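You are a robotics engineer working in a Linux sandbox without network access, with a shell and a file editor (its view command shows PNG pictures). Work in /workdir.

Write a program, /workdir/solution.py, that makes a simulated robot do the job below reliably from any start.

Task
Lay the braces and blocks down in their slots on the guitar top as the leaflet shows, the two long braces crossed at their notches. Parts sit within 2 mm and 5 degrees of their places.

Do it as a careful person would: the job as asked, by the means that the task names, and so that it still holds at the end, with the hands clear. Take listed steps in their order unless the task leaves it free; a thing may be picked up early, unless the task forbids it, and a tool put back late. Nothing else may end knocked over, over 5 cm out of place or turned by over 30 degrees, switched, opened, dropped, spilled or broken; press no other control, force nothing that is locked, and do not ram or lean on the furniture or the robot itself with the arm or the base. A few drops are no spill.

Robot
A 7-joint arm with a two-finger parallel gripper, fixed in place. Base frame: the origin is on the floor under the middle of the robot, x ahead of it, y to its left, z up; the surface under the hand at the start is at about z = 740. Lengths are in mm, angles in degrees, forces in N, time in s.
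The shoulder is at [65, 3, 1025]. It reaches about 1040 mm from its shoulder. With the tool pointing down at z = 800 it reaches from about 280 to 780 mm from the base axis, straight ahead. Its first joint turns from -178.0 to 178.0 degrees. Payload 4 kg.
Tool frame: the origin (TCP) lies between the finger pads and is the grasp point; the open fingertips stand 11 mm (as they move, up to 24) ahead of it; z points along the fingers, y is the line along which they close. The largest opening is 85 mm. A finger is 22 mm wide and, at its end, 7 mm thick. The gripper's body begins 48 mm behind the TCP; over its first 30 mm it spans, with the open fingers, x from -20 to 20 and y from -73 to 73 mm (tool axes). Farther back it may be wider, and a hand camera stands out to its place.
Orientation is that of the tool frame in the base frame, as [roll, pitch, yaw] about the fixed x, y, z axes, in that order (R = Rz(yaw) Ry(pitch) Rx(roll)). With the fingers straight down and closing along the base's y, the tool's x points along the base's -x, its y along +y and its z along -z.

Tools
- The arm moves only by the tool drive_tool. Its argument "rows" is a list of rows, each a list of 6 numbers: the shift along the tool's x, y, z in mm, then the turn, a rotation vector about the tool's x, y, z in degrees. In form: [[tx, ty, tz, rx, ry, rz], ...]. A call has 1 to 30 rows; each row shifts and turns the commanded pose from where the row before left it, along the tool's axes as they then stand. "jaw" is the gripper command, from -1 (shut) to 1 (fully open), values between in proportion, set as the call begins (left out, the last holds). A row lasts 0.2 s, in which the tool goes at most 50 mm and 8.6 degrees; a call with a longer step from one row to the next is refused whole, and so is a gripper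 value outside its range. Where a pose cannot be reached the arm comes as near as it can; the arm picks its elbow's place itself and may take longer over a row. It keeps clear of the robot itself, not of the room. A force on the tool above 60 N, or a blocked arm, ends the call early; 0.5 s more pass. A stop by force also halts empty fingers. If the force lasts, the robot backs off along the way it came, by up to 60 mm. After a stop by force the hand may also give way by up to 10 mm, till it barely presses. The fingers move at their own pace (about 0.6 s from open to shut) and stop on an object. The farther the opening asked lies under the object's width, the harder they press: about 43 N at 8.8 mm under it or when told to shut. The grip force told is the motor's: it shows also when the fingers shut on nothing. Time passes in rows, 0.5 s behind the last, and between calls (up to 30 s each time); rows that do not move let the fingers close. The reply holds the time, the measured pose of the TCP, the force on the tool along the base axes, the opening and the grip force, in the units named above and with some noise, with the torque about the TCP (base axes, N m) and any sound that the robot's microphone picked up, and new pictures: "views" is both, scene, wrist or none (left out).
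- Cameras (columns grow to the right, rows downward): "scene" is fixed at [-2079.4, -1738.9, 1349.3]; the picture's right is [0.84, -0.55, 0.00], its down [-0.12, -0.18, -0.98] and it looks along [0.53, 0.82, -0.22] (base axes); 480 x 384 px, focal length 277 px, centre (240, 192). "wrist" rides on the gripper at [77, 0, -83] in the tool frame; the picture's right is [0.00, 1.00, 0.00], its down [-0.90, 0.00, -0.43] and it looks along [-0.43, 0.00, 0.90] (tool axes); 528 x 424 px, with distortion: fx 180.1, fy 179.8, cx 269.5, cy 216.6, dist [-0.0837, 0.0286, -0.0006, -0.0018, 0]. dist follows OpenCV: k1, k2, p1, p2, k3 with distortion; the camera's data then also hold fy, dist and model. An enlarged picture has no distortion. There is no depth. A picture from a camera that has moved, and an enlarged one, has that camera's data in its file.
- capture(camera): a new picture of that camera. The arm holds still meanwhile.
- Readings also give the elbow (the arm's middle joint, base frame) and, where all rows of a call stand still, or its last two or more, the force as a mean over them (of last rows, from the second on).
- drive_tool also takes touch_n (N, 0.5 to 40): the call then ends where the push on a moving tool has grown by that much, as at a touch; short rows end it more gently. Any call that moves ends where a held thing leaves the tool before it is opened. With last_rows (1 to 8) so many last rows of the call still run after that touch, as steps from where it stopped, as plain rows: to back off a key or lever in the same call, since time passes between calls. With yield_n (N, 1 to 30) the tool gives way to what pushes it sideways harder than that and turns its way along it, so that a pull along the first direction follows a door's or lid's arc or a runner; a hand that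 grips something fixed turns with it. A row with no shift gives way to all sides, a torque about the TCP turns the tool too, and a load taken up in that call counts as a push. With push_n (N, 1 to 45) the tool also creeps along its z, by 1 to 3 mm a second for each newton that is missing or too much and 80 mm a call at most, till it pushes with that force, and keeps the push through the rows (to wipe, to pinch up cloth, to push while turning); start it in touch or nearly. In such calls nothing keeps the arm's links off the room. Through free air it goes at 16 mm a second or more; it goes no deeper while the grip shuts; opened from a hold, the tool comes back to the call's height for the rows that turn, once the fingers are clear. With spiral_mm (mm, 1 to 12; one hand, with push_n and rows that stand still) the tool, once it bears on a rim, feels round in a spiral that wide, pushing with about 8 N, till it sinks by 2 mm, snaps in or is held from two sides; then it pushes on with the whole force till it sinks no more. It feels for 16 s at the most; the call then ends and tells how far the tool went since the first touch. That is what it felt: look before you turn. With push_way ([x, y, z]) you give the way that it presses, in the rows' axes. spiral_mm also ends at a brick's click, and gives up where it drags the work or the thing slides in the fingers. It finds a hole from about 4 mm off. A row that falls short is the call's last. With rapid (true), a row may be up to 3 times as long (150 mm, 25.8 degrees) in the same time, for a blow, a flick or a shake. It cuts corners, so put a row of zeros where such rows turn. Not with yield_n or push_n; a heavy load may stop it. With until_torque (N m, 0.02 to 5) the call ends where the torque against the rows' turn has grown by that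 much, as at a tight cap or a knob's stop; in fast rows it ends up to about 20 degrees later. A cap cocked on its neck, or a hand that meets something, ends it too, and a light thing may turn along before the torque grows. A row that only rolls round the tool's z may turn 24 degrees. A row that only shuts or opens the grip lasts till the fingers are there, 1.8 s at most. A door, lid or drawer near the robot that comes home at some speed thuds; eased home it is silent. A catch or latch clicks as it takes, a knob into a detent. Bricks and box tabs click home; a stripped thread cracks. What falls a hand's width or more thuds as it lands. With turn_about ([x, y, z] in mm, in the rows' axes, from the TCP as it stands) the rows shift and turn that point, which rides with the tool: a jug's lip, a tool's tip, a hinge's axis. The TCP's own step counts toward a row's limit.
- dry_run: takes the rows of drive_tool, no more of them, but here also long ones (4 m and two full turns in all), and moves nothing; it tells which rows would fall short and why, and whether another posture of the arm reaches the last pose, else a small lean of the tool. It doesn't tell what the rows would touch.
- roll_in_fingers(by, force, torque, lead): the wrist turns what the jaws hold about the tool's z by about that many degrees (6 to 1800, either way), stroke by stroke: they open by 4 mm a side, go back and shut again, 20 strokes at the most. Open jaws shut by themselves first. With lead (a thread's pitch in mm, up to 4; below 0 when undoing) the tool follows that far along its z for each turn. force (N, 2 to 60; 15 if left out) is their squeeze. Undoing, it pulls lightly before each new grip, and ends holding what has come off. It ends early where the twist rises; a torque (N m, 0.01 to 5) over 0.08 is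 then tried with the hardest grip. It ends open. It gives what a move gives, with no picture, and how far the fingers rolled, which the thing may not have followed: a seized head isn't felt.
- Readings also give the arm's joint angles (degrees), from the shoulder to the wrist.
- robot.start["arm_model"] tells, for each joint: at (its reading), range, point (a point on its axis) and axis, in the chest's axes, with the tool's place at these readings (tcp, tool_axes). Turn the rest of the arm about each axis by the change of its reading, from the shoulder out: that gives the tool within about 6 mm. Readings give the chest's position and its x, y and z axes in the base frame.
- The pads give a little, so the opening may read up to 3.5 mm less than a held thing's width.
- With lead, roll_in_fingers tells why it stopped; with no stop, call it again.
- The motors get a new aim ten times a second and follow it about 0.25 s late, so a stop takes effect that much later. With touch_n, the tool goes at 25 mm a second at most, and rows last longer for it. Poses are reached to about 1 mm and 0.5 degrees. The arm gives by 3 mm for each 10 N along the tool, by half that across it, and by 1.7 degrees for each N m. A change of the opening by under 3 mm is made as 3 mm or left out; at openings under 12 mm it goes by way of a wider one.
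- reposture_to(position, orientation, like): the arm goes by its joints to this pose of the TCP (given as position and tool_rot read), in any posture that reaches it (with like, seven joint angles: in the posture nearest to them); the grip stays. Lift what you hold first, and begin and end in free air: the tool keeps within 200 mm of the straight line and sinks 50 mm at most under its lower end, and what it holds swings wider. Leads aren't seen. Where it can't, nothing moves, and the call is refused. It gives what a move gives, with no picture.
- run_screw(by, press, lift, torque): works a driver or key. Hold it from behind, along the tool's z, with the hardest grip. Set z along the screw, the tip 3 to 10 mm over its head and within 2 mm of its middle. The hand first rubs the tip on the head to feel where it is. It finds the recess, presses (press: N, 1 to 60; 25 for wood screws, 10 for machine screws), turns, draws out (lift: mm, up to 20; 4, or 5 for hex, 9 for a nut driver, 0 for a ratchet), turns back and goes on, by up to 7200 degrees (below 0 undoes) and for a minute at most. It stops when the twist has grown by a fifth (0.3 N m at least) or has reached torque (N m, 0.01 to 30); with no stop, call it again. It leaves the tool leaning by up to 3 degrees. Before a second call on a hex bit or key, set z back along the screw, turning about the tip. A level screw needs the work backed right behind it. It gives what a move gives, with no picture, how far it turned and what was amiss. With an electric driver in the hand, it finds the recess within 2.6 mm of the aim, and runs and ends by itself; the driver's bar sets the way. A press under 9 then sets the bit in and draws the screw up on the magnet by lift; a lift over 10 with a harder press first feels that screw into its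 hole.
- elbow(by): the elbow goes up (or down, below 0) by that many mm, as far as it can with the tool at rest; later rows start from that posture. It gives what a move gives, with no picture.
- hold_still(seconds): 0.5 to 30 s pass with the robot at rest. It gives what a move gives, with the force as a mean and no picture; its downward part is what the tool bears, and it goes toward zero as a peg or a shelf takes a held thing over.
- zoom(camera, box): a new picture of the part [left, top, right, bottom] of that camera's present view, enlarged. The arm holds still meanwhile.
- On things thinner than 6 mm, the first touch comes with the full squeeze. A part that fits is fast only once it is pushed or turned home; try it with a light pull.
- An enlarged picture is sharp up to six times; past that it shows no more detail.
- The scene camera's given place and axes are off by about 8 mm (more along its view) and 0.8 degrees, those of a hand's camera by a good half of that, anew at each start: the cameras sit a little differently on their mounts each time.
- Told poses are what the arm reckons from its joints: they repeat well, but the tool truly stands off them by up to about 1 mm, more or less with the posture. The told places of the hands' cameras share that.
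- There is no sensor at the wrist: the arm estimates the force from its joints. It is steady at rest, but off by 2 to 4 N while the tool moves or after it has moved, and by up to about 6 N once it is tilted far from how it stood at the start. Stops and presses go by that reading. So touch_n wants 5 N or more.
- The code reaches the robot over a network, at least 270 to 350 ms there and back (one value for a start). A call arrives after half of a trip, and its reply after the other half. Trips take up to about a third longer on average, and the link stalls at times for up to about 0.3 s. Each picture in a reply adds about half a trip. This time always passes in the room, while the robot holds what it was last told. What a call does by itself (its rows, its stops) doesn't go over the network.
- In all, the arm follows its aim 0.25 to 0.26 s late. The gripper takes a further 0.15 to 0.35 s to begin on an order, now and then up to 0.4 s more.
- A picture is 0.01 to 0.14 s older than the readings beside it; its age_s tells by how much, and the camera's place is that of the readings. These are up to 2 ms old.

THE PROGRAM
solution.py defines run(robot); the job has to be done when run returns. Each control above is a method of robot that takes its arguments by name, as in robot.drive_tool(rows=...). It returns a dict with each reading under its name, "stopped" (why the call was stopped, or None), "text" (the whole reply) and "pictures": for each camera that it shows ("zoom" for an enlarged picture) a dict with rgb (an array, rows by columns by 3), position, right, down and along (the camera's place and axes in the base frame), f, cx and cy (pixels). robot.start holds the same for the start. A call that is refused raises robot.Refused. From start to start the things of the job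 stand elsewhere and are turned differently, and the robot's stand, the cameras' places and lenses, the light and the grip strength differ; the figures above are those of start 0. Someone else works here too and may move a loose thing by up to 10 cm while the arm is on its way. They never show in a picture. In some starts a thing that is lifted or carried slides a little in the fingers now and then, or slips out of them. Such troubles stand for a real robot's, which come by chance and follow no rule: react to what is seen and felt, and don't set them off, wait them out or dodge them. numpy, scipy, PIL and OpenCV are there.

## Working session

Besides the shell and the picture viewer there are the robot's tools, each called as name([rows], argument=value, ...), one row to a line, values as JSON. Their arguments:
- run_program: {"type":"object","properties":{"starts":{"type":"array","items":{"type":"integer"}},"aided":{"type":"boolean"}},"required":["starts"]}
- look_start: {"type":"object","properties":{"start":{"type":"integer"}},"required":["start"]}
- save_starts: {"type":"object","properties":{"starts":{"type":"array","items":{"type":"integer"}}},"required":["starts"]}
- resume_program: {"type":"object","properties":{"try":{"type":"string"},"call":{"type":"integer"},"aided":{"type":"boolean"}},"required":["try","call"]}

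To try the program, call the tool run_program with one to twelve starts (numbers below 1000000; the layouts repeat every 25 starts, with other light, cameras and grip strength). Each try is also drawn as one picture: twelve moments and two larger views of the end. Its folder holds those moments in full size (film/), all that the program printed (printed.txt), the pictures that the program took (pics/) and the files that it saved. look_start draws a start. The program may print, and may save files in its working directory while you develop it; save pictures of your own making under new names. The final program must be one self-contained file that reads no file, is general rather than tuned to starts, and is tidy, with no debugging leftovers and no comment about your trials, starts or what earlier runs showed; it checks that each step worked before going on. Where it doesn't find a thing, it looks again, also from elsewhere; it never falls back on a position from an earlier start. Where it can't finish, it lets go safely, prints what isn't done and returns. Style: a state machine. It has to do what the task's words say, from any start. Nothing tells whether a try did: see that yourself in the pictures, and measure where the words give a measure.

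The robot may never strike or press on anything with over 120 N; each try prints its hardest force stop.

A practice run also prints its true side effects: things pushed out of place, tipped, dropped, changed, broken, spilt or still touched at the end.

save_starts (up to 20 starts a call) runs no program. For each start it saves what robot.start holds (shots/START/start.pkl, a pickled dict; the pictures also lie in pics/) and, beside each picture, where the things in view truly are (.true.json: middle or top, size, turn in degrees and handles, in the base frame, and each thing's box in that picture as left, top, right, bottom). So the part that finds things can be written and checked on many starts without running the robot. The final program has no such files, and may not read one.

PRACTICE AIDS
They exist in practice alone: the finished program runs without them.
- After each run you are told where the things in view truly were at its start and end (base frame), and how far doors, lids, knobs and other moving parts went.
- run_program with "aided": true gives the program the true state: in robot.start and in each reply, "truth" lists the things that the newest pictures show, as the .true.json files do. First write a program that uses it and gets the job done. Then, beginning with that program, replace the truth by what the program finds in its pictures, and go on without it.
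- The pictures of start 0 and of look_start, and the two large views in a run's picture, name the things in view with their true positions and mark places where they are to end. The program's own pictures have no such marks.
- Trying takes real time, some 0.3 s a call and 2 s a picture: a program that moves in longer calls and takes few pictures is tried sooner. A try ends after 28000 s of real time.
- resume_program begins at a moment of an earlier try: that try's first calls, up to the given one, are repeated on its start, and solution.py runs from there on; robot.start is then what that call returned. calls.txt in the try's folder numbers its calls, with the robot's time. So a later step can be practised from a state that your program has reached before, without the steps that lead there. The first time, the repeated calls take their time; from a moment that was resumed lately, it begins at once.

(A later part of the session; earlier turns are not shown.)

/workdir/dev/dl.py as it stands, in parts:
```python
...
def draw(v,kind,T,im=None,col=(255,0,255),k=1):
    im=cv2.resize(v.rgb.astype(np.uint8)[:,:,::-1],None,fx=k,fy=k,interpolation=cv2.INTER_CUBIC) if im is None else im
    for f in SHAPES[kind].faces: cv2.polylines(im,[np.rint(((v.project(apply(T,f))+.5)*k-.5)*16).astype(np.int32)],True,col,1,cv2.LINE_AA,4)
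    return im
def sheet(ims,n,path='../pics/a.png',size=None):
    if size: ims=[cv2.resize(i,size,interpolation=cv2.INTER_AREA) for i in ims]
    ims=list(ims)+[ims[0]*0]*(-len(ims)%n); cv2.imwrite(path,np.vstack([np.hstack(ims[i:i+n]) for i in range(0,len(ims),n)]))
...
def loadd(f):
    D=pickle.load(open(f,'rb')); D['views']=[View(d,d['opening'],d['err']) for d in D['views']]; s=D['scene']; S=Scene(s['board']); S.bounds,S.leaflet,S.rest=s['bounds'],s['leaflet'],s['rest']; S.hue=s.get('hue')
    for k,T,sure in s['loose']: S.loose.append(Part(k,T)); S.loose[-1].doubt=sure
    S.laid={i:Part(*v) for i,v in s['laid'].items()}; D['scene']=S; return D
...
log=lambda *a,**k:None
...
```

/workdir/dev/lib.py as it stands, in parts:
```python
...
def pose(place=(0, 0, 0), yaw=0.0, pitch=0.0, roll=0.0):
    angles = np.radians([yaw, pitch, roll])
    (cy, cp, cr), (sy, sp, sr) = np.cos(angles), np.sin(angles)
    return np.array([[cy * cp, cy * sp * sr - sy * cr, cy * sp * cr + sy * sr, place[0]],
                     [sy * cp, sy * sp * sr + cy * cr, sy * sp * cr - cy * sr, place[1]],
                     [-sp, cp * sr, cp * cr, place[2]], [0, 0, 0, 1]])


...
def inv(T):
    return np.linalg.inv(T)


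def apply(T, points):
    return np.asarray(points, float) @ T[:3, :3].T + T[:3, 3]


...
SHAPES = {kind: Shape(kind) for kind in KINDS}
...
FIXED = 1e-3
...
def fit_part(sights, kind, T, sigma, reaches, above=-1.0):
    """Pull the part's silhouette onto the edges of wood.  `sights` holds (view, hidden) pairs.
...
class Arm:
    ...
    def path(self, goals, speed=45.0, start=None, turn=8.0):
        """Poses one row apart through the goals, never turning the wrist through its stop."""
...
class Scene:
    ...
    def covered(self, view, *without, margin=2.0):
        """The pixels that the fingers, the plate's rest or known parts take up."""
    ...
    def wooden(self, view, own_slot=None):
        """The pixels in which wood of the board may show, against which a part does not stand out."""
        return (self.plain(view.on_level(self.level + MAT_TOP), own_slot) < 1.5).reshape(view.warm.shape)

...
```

```bash
cd /workdir/dev; cat p4_scene.py
```

```text
# ------------------------------------------------------------------ what lies on the bench
CELL = 1.5
GRID = np.stack(np.meshgrid(np.arange(-330, 620, CELL), np.arange(-760, 760, CELL), indexing="ij"), -1)


class Part:
    """A brace or block.  `doubt` names what is still to be looked at: its stance or its notch."""

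    def __init__(self, kind, T, doubt=None):
        self.kind, self.pose, self.doubt = kind, T, doubt

    @property
    def shape(self):
        return SHAPES[self.kind]

    @property
    def middle(self):
        return apply(self.pose, (0, 0, self.shape.height / 2))

    @property
    def level(self):
        return np.abs(self.pose[2, :3]).max() > 0.995

    def solid(self):
        return apply(self.pose, self.shape.vertices)


def stance(part):
    """A frame under the part's middle with z upwards, and the part's axes along its x, y and z."""
    turn = part.pose[:3, :3]
    up = int(np.abs(turn[2]).argmax())
    axes = [axis for axis in range(3) if axis != up] + [up]
    frame = np.eye(4)
    frame[:3, 0], frame[:3, 2] = turn[:, axes[0]], turn[:, up] * np.sign(turn[2, up])
    frame[:3, 1] = np.cross(frame[:3, 2], frame[:3, 0])
    frame[:3, 3] = part.middle - frame[:3, 2] * part.shape.size[up] / 2
    return frame, axes


def laid_flat(part, height):
    """The part's pose if it lay at this height on the face that is most nearly underneath."""
    frame, _ = stance(part)
    return pose((*part.middle[:2], height), heading(frame)) @ inv(frame) @ part.pose


def bare_bench(view):
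    """The pixels that show the green bench."""
    green = (view.woodiness < -0.06) & (view.blueness < -0.02) & (view.brightness > 20)
    level = np.median(view.woodiness[green]) if green.mean() > 0.02 else -0.16
    return (view.woodiness < 0.25 * level + 0.01) & (view.woodiness < -0.02) & (view.blueness < 0)


def disc(x, y, radius, height):
    return np.array([apply(pose((x, y, height), angle), (radius, 0, 0)) for angle in range(0, 360, 10)])


def sound_hole(wider, height):
    return disc(*SOUND_HOLE[:2], SOUND_HOLE[2] + wider, height)


@functools.lru_cache(maxsize=None)
def plain_map(own_slot):
    """The distance from the board's wood on a grid of millimetres round the board's middle."""
    plain = np.ones((600, 600), np.uint8)
    polygons = [(BOARD_BOX[[0, 2, 6, 4]] * 1.02, 0), (MAT_POLYGON * 0.985, 1), (sound_hole(0, MAT_TOP), 0)]
    polygons += [(slot_outline(slot), 0) for slot in range(len(SLOTS)) if slot != own_slot]
    for points, value in polygons:
        cv2.fillPoly(plain, [np.rint((points[:, 1::-1] + 300) * 16).astype(np.int32)], value, cv2.LINE_8, 4)
    return cv2.distanceTransform(plain, cv2.DIST_L2, 3)


def match_footprint(worth, size):
    """The best place for a rectangle on a map of worths: score, cell, angle and the cells under it."""
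    rows, cols = worth.shape
    spread, best = int(np.hypot(*size) / 2) + 1, (-np.inf, (0, 0), 0.0)
    if size[0] > 1.8 * np.hypot(rows, cols):
        return (*best, np.zeros(worth.shape, bool))

    def footprint(along_rows, along_cols, angle):
        offsets = np.stack(np.meshgrid(along_rows, along_cols, indexing="ij"), -1)
        return (np.abs(offsets @ pose(yaw=angle)[:2, :2]) <= size / 2).all(-1)

    steps = np.arange(-spread, spread + 1)
    for angle in np.arange(0, 180, min(10.0, 200 / size[0])):
        model = footprint(steps, steps, angle).astype(np.float32)
        match = cv2.filter2D(worth, -1, model * size.prod() / model.sum(), borderType=cv2.BORDER_CONSTANT)
        _, score, _, (col, row) = cv2.minMaxLoc(cv2.blur(match, (3, 3)))
        best = max(best, (score, (row, col), angle))
    score, (row, col), angle = best
    return (*best, footprint(np.arange(rows) - row, np.arange(cols) - col, angle))


def poses_in_lump(shape, points):
    """Rough poses of a part that fills about the space of these points."""
    middle = points.mean(0)
    if shape.length > 3 * max(shape.width, shape.height):
        axis = np.linalg.eigh(np.cov(points.T))[1][:, -1]
        middle = middle + axis * np.percentile((points - middle) @ axis, [2, 98]).mean()
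        yaw, pitch = np.degrees([np.arctan2(axis[1], axis[0]), -np.arcsin(axis[2])])
        angles = [(yaw, pitch, roll) for roll in range(0, 360 if shape.scalloped else 180, 45)]
    else:
        angles = [(yaw, *tilt) for yaw in range(0, 180, 30) for tilt in ((0, 0), (0, 45), (0, 90), (0, 135), (90, 0))]
    return [pose(middle, *turn) @ pose((0, 0, -shape.height / 2)) for turn in angles]


class Scene:
    """The board and its hue, the bench's bounds in the board frame, the leaflet and the parts."""

    def __init__(self, board):
        self.board, self.level = board, board[2, 3]
        self.bounds = self.leaflet = self.rest = self.hue = None
        self.loose, self.laid = [], {}

    def parts(self, *without):
        return [p for p in self.loose + list(self.laid.values()) if p not in without]

    def unlay(self, slot):
        """Count a laid part as loose again, and as one to be looked at."""
        self.loose.append(self.laid.pop(slot))
        self.loose[-1].doubt = "stance"

    def missing(self):
        """The kinds of which a part is neither laid nor known on the bench; long braces count alike."""
        def tally(kinds):
            return collections.Counter(LOWER if kind == UPPER else kind for kind in kinds)

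        return sorted(tally(slot[0] for slot in SLOTS) - tally(part.kind for part in self.parts()))

    def fixtures(self):
        solids = [apply(self.board, BOARD_BOX)]
        solids += [apply(self.board, np.vstack([bout, bout * (1, 1, 0)])) for bout in MAT_BOUTS]
        solids += [] if self.leaflet is None else [apply(self.leaflet, LEAFLET)]
        return solids

    def rest_bars(self):
        return [] if self.rest is None else [apply(self.rest, bar) for bar in REST_BARS]

    def covered(self, view, *without, margin=2.0):
        """The pixels that the fingers, the plate's rest or known parts take up."""
        mask = view.paint([] if PLATE in self.missing() else self.rest_bars(), grow=2)
        for part in without:
            mask &= ~view.paint_part(part.kind, part.pose)
        mask |= view.fingers(margin)
        for part in self.parts(*without):
            if view.faces(part.solid()):
                mask |= view.paint_part(part.kind, part.pose, grow=2)
        return mask

    def off_bench(self, view, solids):
        """The pixels that show these solids, or what lies beyond the bench."""
        mask = view.paint([solid for solid in solids if view.faces(solid)], grow=2)
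        at = apply(inv(self.board), view.on_level(self.level))[:, :2]
        return mask | ~((at > self.bounds[0] + 5) & (at < self.bounds[1] - 3)).all(1).reshape(mask.shape)

    def on_board(self, points):
        return (np.abs(apply(inv(self.board), points)[..., :2] - (0, BOARD_SHIFT)) < np.array(BOARD_HALF) - 3).all(-1).any()

    def on_bench(self, points, margin):
        return (apply(inv(self.board), points)[:, :2] > self.bounds[0] + margin).all()

    def lies_flat(self, part):
        """Whether the part lies on the bench with one of its faces."""
        return part.level and part.solid()[:, 2].min() < self.level + 2

    def pale(self, view):
        """The pixels that may look like light wood: the guitar top's, and the board's edge."""
        def flat(polygons, grow=0):
            return view.paint(faces=[apply(self.board, polygon) for polygon in polygons], grow=grow)

        low = BOARD_TOP / MAT_TOP
        edge = flat([MAT_POLYGON * (1.075, 1.04, height) for height in (low, 1)], 2)
        edge &= ~flat([MAT_POLYGON * (0.985, 0.99, 1)])
        edge |= view.paint(self.fixtures()[:1], grow=3) & ~flat([BOARD_BOX[[1, 3, 7, 5]] * (0.975, 0.985, 1)])
        hole = flat([sound_hole(1.5, MAT_TOP)], 1) & ~(flat([sound_hole(-6, BOARD_TOP)]) & flat([sound_hole(-6, MAT_TOP)]))
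        floors, rims = (flat([slot_outline(slot, SLOT_PLAY, height) for slot in range(len(SLOTS))], 1)
                        for height in (0, SLOT_DEPTH))
        return edge | hole | floors & rims | flat([disc(x, y, 7, BOARD_TOP) for x, y in SCREWS], 1)

    def plain(self, points, own_slot=None):
        """How far points at the mat's height keep off any wood of the board, in mm."""
        cells = np.rint(apply(inv(self.board), points)[:, :2] + 300).astype(int).clip(0, 599)
        return plain_map(own_slot)[cells[:, 0], cells[:, 1]]

    def wooden(self, view, own_slot=None):
        """The pixels in which wood of the board may show, against which a part does not stand out."""
        return (self.plain(view.on_level(self.level + MAT_TOP), own_slot) < 1.5).reshape(view.warm.shape)

    # -------------------------------------------------------------- the fixed things
    def votes(self, views, masks, height, cells=GRID):
        """For each cell of the grid at this height, how many views have it in their masks."""
        points = apply(self.board, np.dstack([cells, np.full(cells.shape[:2], height)]))
        counts = np.zeros((len(masks[0]),) + cells.shape[:2], np.uint8)
        for view, own in zip(views, masks):
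            pixels = view.project(points).astype(np.float32)
            for count, mask in zip(counts, own):
                count += cv2.remap(mask.astype(np.uint8), pixels, None, cv2.INTER_NEAREST)
        return counts

    def map_bench(self, views):
        """Find the board's hue, the bench's edges and the leaflet."""
        self.hue = np.median(np.concatenate([
            view.hue[view.paint(self.fixtures()[:1]) & ~view.paint(self.fixtures()[1:3], grow=4) & ~view.fingers()]
            for view in views]))
        masks = [(bare_bench(view) & ~view.fingers(), ~view.fingers()) for view in views]
        green, seen = self.votes(views, masks, 0.0)
        bare = cv2.morphologyEx((green > 0).astype(np.uint8), cv2.MORPH_OPEN, np.ones((7, 7), np.uint8)) > 0
        spans = [np.flatnonzero(bare.sum(1 - axis) > 60)[[0, -1]] for axis in (0, 1)]
        self.bounds = np.array([GRID[i, j] for i, j in zip(*spans)])
        within = ((GRID > self.bounds[0]) & (GRID < self.bounds[1])).all(-1) & (GRID[..., 0] > BOARD_HALF[0] + 5)
        taken = np.where(within & (seen > 0), np.where(bare, -1.0, 1.0), 0.0).astype(np.float32)
        size, best = int(560 / CELL), (0.0, None)
        local = (np.stack(np.meshgrid(*[np.arange(size)] * 2, indexing="ij"), -1) - size // 2) * CELL
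        for angle in np.arange(-30, 30.1, 1.0):
            x, y = np.moveaxis(local @ pose(yaw=angle)[:2, :2], -1, 0)
            depth = np.minimum(x + LEAFLET_HALF[0], LEAFLET_HALF[1] - np.abs(y))
            model = (np.sign(depth) * (np.abs(depth) < 20) * (x < 40)).astype(np.float32)
            match = cv2.filter2D(taken, -1, model, borderType=cv2.BORDER_CONSTANT) / np.abs(model).sum()
            _, score, _, (col, row) = cv2.minMaxLoc(match)
            if score > max(best[0], 0.5):
                best = score, self.board @ pose((*GRID[row, col], 0), angle)
        self.leaflet = best[1]

    # -------------------------------------------------------------- the parts
    def evidence(self, view, *without):
        """The view, where it can tell nothing, where it shows wood and where the bare bench."""
        unknown = self.covered(view, *without) | self.off_bench(view, self.fixtures())
        bare = bare_bench(view)
        return view, unknown, ~unknown & ~bare & (view.warm > 0), ~unknown & bare

    def evidence_by_hue(self, view, dark, *without):
        """The like for a dark or a light part that may lie anywhere, also on the template."""
        brown = view.paint(self.fixtures()[:1], grow=3) & ~view.paint(faces=[apply(self.board, MAT_POLYGON)])
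        brown |= view.paint([apply(self.board, sound_hole(1.5, MAT_TOP))], grow=1)
        tinted = view.hue > self.hue + 0.05 * brown if dark else view.hue < self.hue - 0.06
        tinted = ndimage.binary_opening(tinted & (view.yellow > 0.08 * view.brightness + 3) & ~bare_bench(view), np.ones((3, 3)))
        hidden = self.covered(view, *without) | self.off_bench(view, self.fixtures()[3:] + self.rest_bars())
        unknown = hidden if dark else hidden | self.pale(view)
        grown = ndimage.binary_dilation(tinted)
        return view.showing(grown if dark else tinted), unknown, tinted & ~unknown, ~grown & ~hidden

    def settled(self, kind, T):
        """T, raised as far as the part would else be sunk into the mat."""
        points = apply(T, SHAPES[kind].points)
        within = (np.abs(apply(inv(self.board), points)[:, :2]) < BOARD_HALF).all(1)
        lowest = points[within & (self.plain(points) > 2), 2].min(initial=np.inf)
        return raised(T, np.clip(self.level + MAT_TOP - lowest, 0, 3))

    def rested(self, kind, T):
        """Whether a part at T is the bridge plate on its rest."""
        return kind == PLATE and T[2, 3] > self.level + 5 and T[2, 2] > 0.995 and not self.on_board(T[:3, 3])

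    def judge(self, evidence, kind, T, reaches=(5, 3, 1.5), askew=False):
        """Fit a loose part: its pose, the area of wood that it explains, and its truth (0 to 1)."""
        shape = SHAPES[kind]
        evidence = [e for e in evidence if e[0].inside(e[0].project(apply(T, shape.points[::9]))).any()]
        on_rest = self.rested(kind, T) and PLATE in self.missing()

        def bars(view, T):
            return view.paint([apply(raised(T, -REST_HEIGHT), bar) for bar in REST_BARS] if on_rest else [])

        up = np.abs(T[2, :3]) > 0.8
        sights = [(view, unknown | bars(view, T) & ~view.paint_part(kind, T)) for view, unknown, _, _ in evidence]
        T, share = fit_part(sights, kind, T, np.where(np.r_[~up, up] | askew, 8, FIXED), reaches)
        right = wrong = 0.0
        points = apply(T, (shape.points[::3] - (0, 0, shape.height / 2)) * 0.8 + (0, 0, shape.height / 2))
        seen = np.zeros(len(points), bool)
        for view, _, wood, bare in evidence:
            mask = view.paint_part(kind, T) | bars(view, T)
            area = (np.linalg.norm(T[:3, 3] - view.eye) / view.focal[0]) ** 2
            right, wrong = right + area * (mask & wood).sum(), wrong + area * (mask & bare).sum()
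            seen |= view.inside(view.project(points)) & view.lookup(wood, view.project(points))
        borne = (apply(inv(self.board), points)[:, :2] > self.bounds[0] + 4).all(1).mean() > 0.6
        worth = (right - wrong) * (0.5 + share) * (0.6 + 0.4 * seen.mean())
        return T, worth * borne, min(share + 0.3, 1.0) * right / (right + wrong + 1e-6) * borne

    def restings(self, fallen):
        """The ways in which the missing parts may rest: kind, pose over the bench, size."""
        for kind in self.missing():
            shape, turns = SHAPES[kind], [np.eye(4)]
            if fallen:
                turns += [pose(roll=roll) for roll in ((90, -90, 180) if shape.scalloped else (90,))]
                turns += [pose(pitch=90)] if "block" in kind else []
            for turn in turns:
                low, high = np.sort(apply(turn, shape.corners[[0, -1]]), 0)
                yield kind, shifted(turn, -np.r_[(low + high)[:2] / 2, low[2]]), high - low
            if kind == PLATE:
                yield kind, pose((0, 0, REST_HEIGHT)), shape.size + (0, 0, REST_HEIGHT)

    def guesses(self, views, masks, window, patch, fallen, floor=0.0):
        """The parts and poses whose footprints fit into a patch of the grid at this height, the fullest first."""
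        cells, found = GRID[window], []
        wood, bare, dark = self.votes(views, masks, floor + 3.0, cells)
        for kind, resting, size in self.restings(fallen):
            clear = bare + (0 if SHAPES[kind].scalloped else self.votes(views, masks, floor + size[2] - 2, cells)[1])
            worth = np.where(clear > 0, -1.0, 1.0 * patch).astype(np.float32)
            score, cell, angle, under = match_footprint(worth, size[:2] / CELL)
            is_dark = dark[under].sum() > 0.4 * wood[under].sum()
            if score > 0.35 * size[:2].prod() / CELL ** 2 and is_dark == SHAPES[kind].dark:
                found.append((score, kind, self.board @ pose((*cells[cell], floor), angle) @ resting))
        found.sort(key=lambda guess: -guess[0])
        return [(kind, T) for score, kind, T in found if score > 0.3 * found[0][0]]

    def drop_moved(self, views):
        """Forget the loose parts whose places these views show without them."""
        for part in list(self.loose):
            points = apply(part.pose, part.shape.points[::5])
            showing = [view for view in views if view.faces(points) and view.inside(view.project(points), 8).mean() > 0.3]
            evidence = [self.evidence(view, part) for view in showing]
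            if any((~view.lookup(unknown, view.project(points))).mean() > 0.3 for view, unknown, _, _ in evidence):
                T, _, truth = self.judge(evidence, part.kind, part.pose, reaches=(2, 1.5))
                if truth < 0.75 or np.linalg.norm(T[:3, 3] - part.pose[:3, 3]) > 3:
                    self.loose.remove(part)

    def find_parts(self, views, fallen, close=False):
        """Add the missing parts that explain the wood in these views.  They may have `fallen` over."""
        while self.missing():
            evidence, fits = [self.evidence(view) for view in views], []
            masks = [(wood, cv2.erode(bare.astype(np.uint8), np.ones((2, 2), np.uint8)), wood & (view.hue > self.hue))
                     for view, _, wood, bare in evidence]
            wood, bare, _ = self.votes(views, masks, 3.0)
            _, labels, stats, _ = cv2.connectedComponentsWithStats(((wood > 0) & (bare == 0)).astype(np.uint8))
            for label in np.flatnonzero(stats[1:, 4] * CELL ** 2 > 80) + 1:
                left, top, width, height = stats[label, :4]
                window = np.s_[max(top - 8, 0):top + height + 8, max(left - 8, 0):left + width + 8]
                fits += self.best_fit(evidence, self.guesses(views, masks, window, labels[window] == label, fallen), fallen)
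            if not fits:
                break
            for kind, T, _, _ in sorted(fits, key=lambda fit: -fit[3]):
                if kind in self.missing():
                    self.add(kind, T, "stance" if fallen and not close else None)

    def best_fit(self, evidence, guesses, fallen):
        """The fit that explains most, as a list of one or none.  A fallen part may lean on something."""
        fits = sorted(((kind, *self.judge(evidence, kind, T)) for kind, T in guesses), key=lambda fit: -fit[2])
        if fallen and fits and fits[0][3] < (0.8 if fits[0][0] == PLATE else 0.95):
            for kind, T, _, _ in fits[:3]:
                T, area, truth = self.judge(evidence, kind, T, (6, 4, 3, 1.5), askew=True)
                if -2 < apply(T, SHAPES[kind].vertices)[:, 2].min() - self.level < 20:
                    fits.append((kind, T, area / 1.15, truth))
        return sorted((fit for fit in fits if fit[3] > 0.7), key=lambda fit: -fit[2])[:1]

    def add(self, kind, T, doubt):
        if T[2, 2] < 0 and not SHAPES[kind].scalloped:
            T = T @ pose((0, 0, SHAPES[kind].height), roll=180)
        self.loose.append(Part(kind, T, doubt or ("notch" if kind == LOWER and T[2, 2] > 0.995 else None)))
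        if self.rested(kind, T) and (self.rest is None or np.linalg.norm(self.rest[:2, 3] - T[:2, 3]) > 25):
            self.rest = pose((*T[:2, 3], self.level), heading(T))

    # -------------------------------------------------------------- parts that have gone astray
    def hull(self, evidence, heights, cells, least):
        """The points, and their labels, of lumps that `least` views show as wood and none as bare."""
        masks = [(wood, bare) for _, _, wood, bare in evidence]
        counts = np.array([self.votes([e[0] for e in evidence], masks, height, cells) for height in heights])
        solid = (counts[:, 0] >= least) & (counts[:, 1] == 0)
        layer, row, col = np.nonzero(solid)
        labels = ndimage.label(solid, np.ones((3, 3, 3)))[0][solid]
        return np.c_[cells[row, col], np.asarray(heights)[layer]], labels

    def traces(self, views, least):
        """Where `least` views show wood of a missing part's colour: that colour and a place, the plainest first."""
        found = []
        for dark in {SHAPES[kind].dark for kind in self.missing()}:
            points, labels = self.hull([self.evidence_by_hue(view, dark) for view in views], range(3, 46, 6), GRID, least)
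            found += [(size, dark, apply(self.board, points[labels == label].mean(0)))
                      for label, size in enumerate(np.bincount(labels)) if size > 12]
        return [(dark, place) for _, dark, place in sorted(found, key=lambda trace: -trace[0])]

    def in_slots(self, place, kinds):
        """The ways in which parts of these kinds may lie in an empty slot at this place."""
        for slot, kind, roll in itertools.product(set(range(len(SLOTS))) - set(self.laid), kinds, (0, 90, -90)):
            seat, hollow, shape = slot_pose(self.board, slot), SHAPES[SLOTS[slot][0]], SHAPES[kind]
            (x, y, _), room = apply(inv(seat), place), (hollow.length - shape.length) / 2
            fits = room >= 0 and shape.size[2 if roll else 1] < hollow.width + 2 * SLOT_PLAY
            if fits and abs(x) < hollow.length / 2 and abs(y) < hollow.width / 2 + 8:
                T = seat @ pose((np.clip(x, -room, room), 0, 0), roll=roll) @ pose((0, 0, -shape.height / 2))
                yield kind, laid_flat(Part(kind, T), seat[2, 3])

    def stray_guesses(self, evidence, dark, place, kinds):
        """Rough poses for parts of these kinds, from the lumps of wood round a place and from their footprints."""
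        reach = max(0.75 * SHAPES[kind].length + 25 for kind in kinds)
        middle = apply(inv(self.board), place)[:2] - GRID[0, 0]
        low, high = np.clip((middle + [[-reach], [reach]]) / CELL, 0, None).astype(int)
        window, views = np.s_[low[0]:high[0] + 1, low[1]:high[1] + 1], [e[0] for e in evidence]
        masks = [(wood, bare, wood & dark) for _, _, wood, bare in evidence]
        patch = self.votes(views, masks, MAT_TOP + 3, GRID[window])[0] > 0
        guesses = self.guesses(views, masks, window, patch, True, MAT_TOP) + list(self.in_slots(place, kinds))
        points, labels = self.hull(evidence, np.arange(1, 90, 2.0), GRID[window], 2)
        sizes = np.bincount(labels, minlength=1)
        if sizes.max() > 30:
            big = sizes[labels] > 0.15 * sizes.max()
            points, labels = apply(self.board, points[big]), labels[big]
            nearest = labels == labels[np.linalg.norm(points - place, axis=1).argmin()]
            lumps = [points] if nearest.all() else [points, points[nearest]]
            guesses += [(kind, T) for kind in kinds for lump in lumps for T in poses_in_lump(SHAPES[kind], lump)]
        return guesses

    def find_stray(self, views, dark, place, guesses, least=0.7):
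        """Add the missing part that lies, in whatever pose, at this place, if it fits that well at `least`."""
        kinds = [kind for kind in self.missing() if SHAPES[kind].dark == dark]
        evidence = [self.evidence_by_hue(view, dark) for view in views]
        guesses = guesses + self.stray_guesses(evidence, dark, place, kinds)
        fits = [(kind, *self.judge(evidence, kind, T, (9, 6, 4), askew=True)) for kind, T in guesses if kind in kinds]
        fits = [(kind, *self.judge(evidence, kind, T, (4, 3, 2, 1.5), askew=True))
                for kind, T, _, _ in sorted(fits, key=lambda fit: -fit[2])[:6]]
        for kind, T, _, _ in sorted(fits, key=lambda fit: -fit[2])[:2]:
            flat = laid_flat(Part(kind, T), self.level + MAT_TOP)
            if abs(flat[2, 3] - T[2, 3]) < 5:
                T, area, truth = self.judge(evidence, kind, flat, (3, 2, 1.5))
                fits.append((kind, T, 1.1 * area, truth))
        log('   strays', [(k[:5], round(a), round(float(t), 2)) for k, _, a, t in fits])
        fits = [fit for fit in fits if fit[3] > least and fit[2] > 0.3 * SHAPES[fit[0]].size[:2].prod()]
        if fits:
            kind, T, _, _ = max(fits, key=lambda fit: fit[2])
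            aside = np.linalg.norm((T[:3, 3] - place)[:2]) > 30
            self.add(kind, self.settled(kind, T), "stance" if aside else None)
```

```bash
cd /workdir/dev; cat > t80.py <<'E'
from dl import *
ims=[]
for n in (64,65,66,67):
    D=loadd(f'../runs/060_start57/d{n:03d}.pkl'); v=D['views'][0]; S=D['scene']
    T=v.tool@D['held'] if 'held' in D else D['pose']
    im=draw(v,D['kind'],T); ims.append(im)
sheet(ims,2)
E
python3 t80.py
```

```text
(no output)
```

View /workdir/pics/a.png

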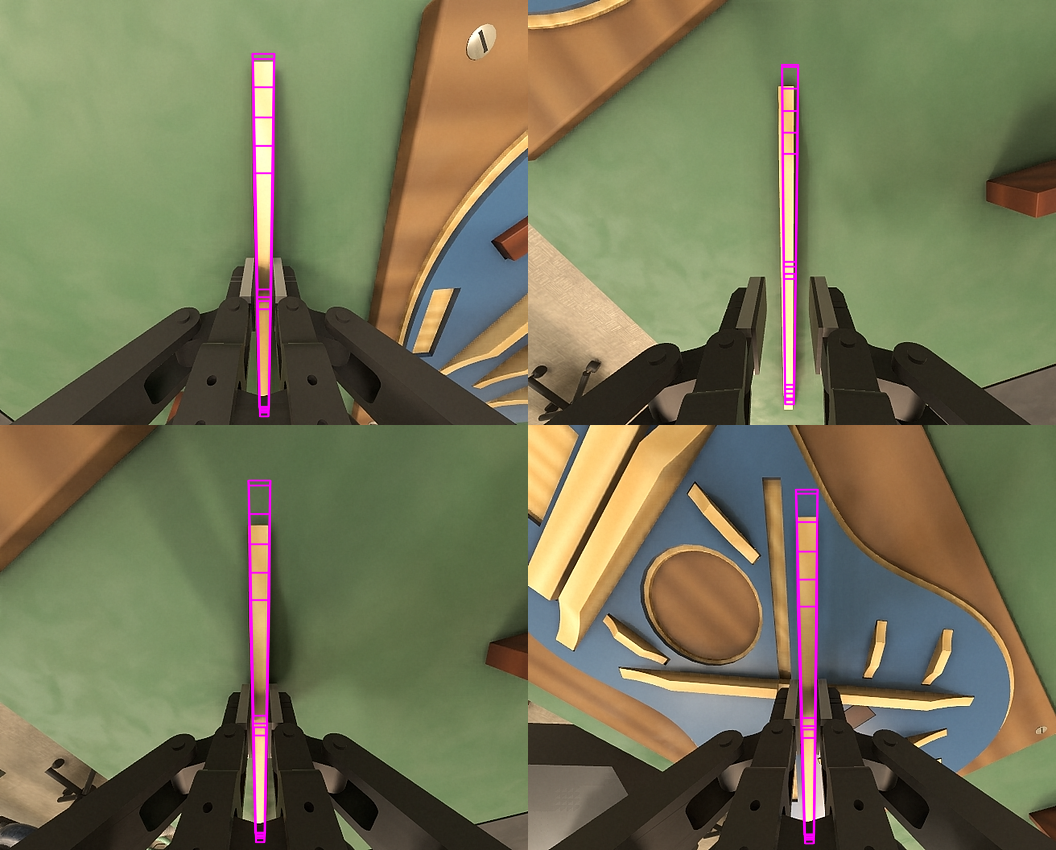

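```bash
cd /workdir/dev; cat > t81.py <<'E'
from dl import *
import sys,time,lib,re
from multiprocessing import Pool
lib.log=lambda *a,**k:None
def one(a):
    f,first=a
    D=loadd(f); S=D['scene']; v=D['views'][0]; kind=D['kind']
    if not D['truth']: return None
    T0=v.tool@D['held']
    own=min(S.loose,key=lambda p:(p.kind!=kind)*1e3+np.linalg.norm(p.pose[:3,3]-T0[:3,3])); own.pose=T0
    hidden=S.covered(v,own,margin=1)|S.wooden(v)
    reaches=(2,1.5,1) if first else (5,3,1.5,1)
    def err(T):
        m=apply(T,(0,0,SHAPES[kind].height/2)); t=min(D['truth'],key=lambda t:np.linalg.norm(m-t['centre']))
        return round(float(((t['centre']-m)@T[:3,:3])[0]),1)
    out=[]
    for al in (0,-5,5,-10,10):
        T,sh=fit_part([(v,hidden)],kind,T0@pose((al,0,0)),(3,0.7,FIXED,FIXED,FIXED,0.5),reaches)
        out.append((round(sh,2),err(T),round(float((inv(T0)@T)[0,3]),1)))
        if al==0 and sh>0.93: break
    return f[8:-4],kind,first,out
if __name__=='__main__':
    F=[]
    for f in sorted(glob.glob('../runs/056_start*/log.txt')+glob.glob('../runs/060_start*/log.txt')+glob.glob('../runs/05[0-4]_start*/log.txt')):
        st=''
        for l in open(f):
            if ' state ' in l: st=l.split()[2]
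            if ' inhand ' in l and '#' in l:
                p=f[:-7]+'d%03d.pkl'%int(l.split('#')[1].split()[0])
                import os
                if os.path.exists(p): F.append((p,st=='grip'))
    with Pool(2) as p: R=[r for r in p.map(one,F,8) if r]
    print(len(R),sum(len(r[3])>1 for r in R))
    pickle.dump(R,open('/tmp/t81.pkl','wb'))
    for r in R:
        o=r[3]
        if len(o)>1:
            b=max(o,key=lambda x:x[0])
            if abs(o[0][1])>2.2 or abs(b[1]-o[0][1])>0.8: print(r[0],r[1][:10],int(r[2]),o)
        elif abs(o[0][1])>3: print('HIGH',r[0],r[1][:10],int(r[2]),o)
E
time python3 t81.py
```

```text
1488 708
053_start17/d065 long upper 1 [(0.53, -0.6, -0.1), (0.55, -0.6, -0.1), (0.7, -15.3, 14.7), (0.48, 2.1, -2.8), (0.71, -19.5, 18.9)]
053_start23/d007 square cle 1 [(0.4, -2.6, 1.6), (1.0, 1.9, -2.9), (0.0, -6.0, 5.0), (0.0, 9.0, -10.0), (0.0, -11.0, 10.0)]
053_start24/d061 long upper 1 [(0.62, -0.1, -0.3), (0.7, -5.6, 5.2), (0.72, -15.5, 15.1), (0.56, 1.1, -1.5), (0.73, -19.6, 19.2)]
054_start27/d053 long lower 1 [(0.9, -52.8, -11.7), (0.96, -47.4, -17.1), (0.89, -57.9, -6.6), (0.98, -43.2, -21.3), (0.89, -62.5, -2.0)]
054_start27/d054 long lower 0 [(0.87, -43.5, -8.9), (0.9, -39.4, -13.1), (0.87, -48.7, -3.8), (0.92, -33.0, -19.4), (0.9, -54.2, 1.7)]
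054_start27/d055 long lower 0 [(0.92, -32.7, -11.2), (0.94, -28.0, -15.8), (0.86, -37.4, -6.4), (0.93, -24.6, -19.2), (0.89, -43.1, -0.7)]
HIGH 054_start27/d056 long lower 0 [(0.98, -24.5, -8.2)]
054_start27/d064 long upper 1 [(0.57, 0.0, -0.3), (0.58, -4.5, 4.2), (0.69, -15.8, 15.5), (0.51, 5.6, -5.9), (0.74, -19.1, 18.7)]
054_start28/d007 square cle 1 [(0.5, -5.4, 1.7), (0.97, -1.1, -2.6), (0.0, -8.7, 5.0), (0.0, 6.3, -10.0), (0.0, -13.7, 10.0)]
054_start35/d044 short brac 1 [(0.83, 0.6, 0.2), (0.84, 2.7, -1.9), (0.38, -3.6, 4.4), (0.0, 10.8, -10.0), (0.39, -6.8, 7.6)]
054_start35/d054 short brac 1 [(0.82, -0.0, 0.0), (0.42, 4.5, -4.5), (0.84, -2.1, 2.1), (0.33, 7.8, -7.8), (0.0, -10.0, 10.0)]
054_start35/d084 short brac 1 [(0.81, -0.2, -0.1), (0.38, 4.6, -4.9), (0.84, -2.1, 1.9), (0.37, 7.7, -8.0), (0.0, -10.3, 10.0)]
054_start38/d007 square cle 1 [(0.5, -3.5, 0.9), (1.0, 0.6, -3.2), (0.0, -7.5, 5.0), (0.0, 7.5, -10.0), (0.0, -12.5, 10.0)]
054_start39/d062 long upper 1 [(0.84, -1.5, -0.6), (0.84, -1.5, -0.6), (0.82, -12.2, 10.1), (0.74, -0.6, -1.4), (0.86, -16.2, 14.2)]
056_start26/d025 short brac 1 [(0.78, -0.6, -0.2), (0.8, 1.6, -2.5), (0.38, -5.6, 4.8), (0.0, 9.1, -10.0), (0.32, -8.6, 7.7)]
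056_start43/d068 long upper 1 [(0.6, -0.3, -1.3), (0.64, -5.9, 4.4), (0.7, -17.5, 16.0), (0.56, -0.2, -1.3), (0.71, -21.2, 19.7)]
056_start47/d043 thick brac 1 [(0.89, -1.0, 0.1), (0.89, -0.9, 0.1), (0.92, -12.1, 11.3), (0.76, 3.8, -4.6), (0.89, -14.4, 13.6)]
056_start48/d081 neck block 0 [(0.67, -2.3, 2.2), (0.21, 2.3, -2.4), (0.67, -2.3, 2.2), (0.2, 4.3, -4.5), (0.5, -8.1, 7.9)]
060_start50/d063 tail block 0 [(0.67, 1.3, 0.7), (0.67, 1.3, 0.7), (0.67, 1.3, 0.7), (0.67, 1.3, 0.7), (0.68, -1.3, 3.3)]
060_start52/d057 long upper 1 [(0.71, 1.5, -0.3), (0.77, -5.6, 6.8), (0.78, -15.1, 16.3), (0.59, 1.9, -0.7), (0.75, -18.4, 19.6)]
060_start53/d007 square cle 1 [(0.5, -2.8, 1.4), (0.84, 1.4, -2.9), (0.0, -6.5, 5.0), (0.0, 8.5, -10.0), (0.0, -11.5, 10.0)]
060_start53/d027 short brac 1 [(0.82, 1.0, -0.0), (0.44, 4.1, -3.2), (0.84, -1.2, 2.1), (0.4, 7.1, -6.1), (0.0, -9.0, 10.0)]
060_start56/d009 square cle 1 [(0.5, -3.4, 1.7), (1.0, 1.1, -2.9), (0.0, -6.7, 5.0), (0.0, 8.3, -10.0), (0.0, -11.7, 10.0)]
060_start57/d064 long upper 1 [(0.58, -9.4, 9.1), (0.62, -4.3, 4.0), (0.66, -13.2, 12.9), (0.74, 1.7, -2.0), (0.66, -16.6, 16.3)]
060_start57/d066 long upper 1 [(0.73, -8.0, -5.6), (0.79, -4.9, -8.7), (0.69, -11.4, -2.3), (0.84, -2.4, -11.2), (0.61, -15.9, 2.3)]
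060_start57/d067 long upper 0 [(0.81, -6.2, -2.8), (0.86, -3.8, -5.3), (0.81, -9.2, 0.1), (0.97, 0.1, -9.2), (0.81, -12.3, 3.3)]
060_start63/d009 square cle 1 [(0.37, -2.8, 1.3), (0.55, 1.6, -3.0), (0.0, -6.4, 5.0), (0.0, 8.6, -10.0), (0.0, -11.4, 10.0)]
060_start63/d026 short brac 0 [(0.81, -0.9, 0.7), (0.81, -0.9, 0.6), (0.82, -2.2, 1.9), (0.0, 9.7, -10.0), (0.41, -6.3, 6.1)]
real	1m58.461s
user	3m44.334s
sys	0m7.762s
```

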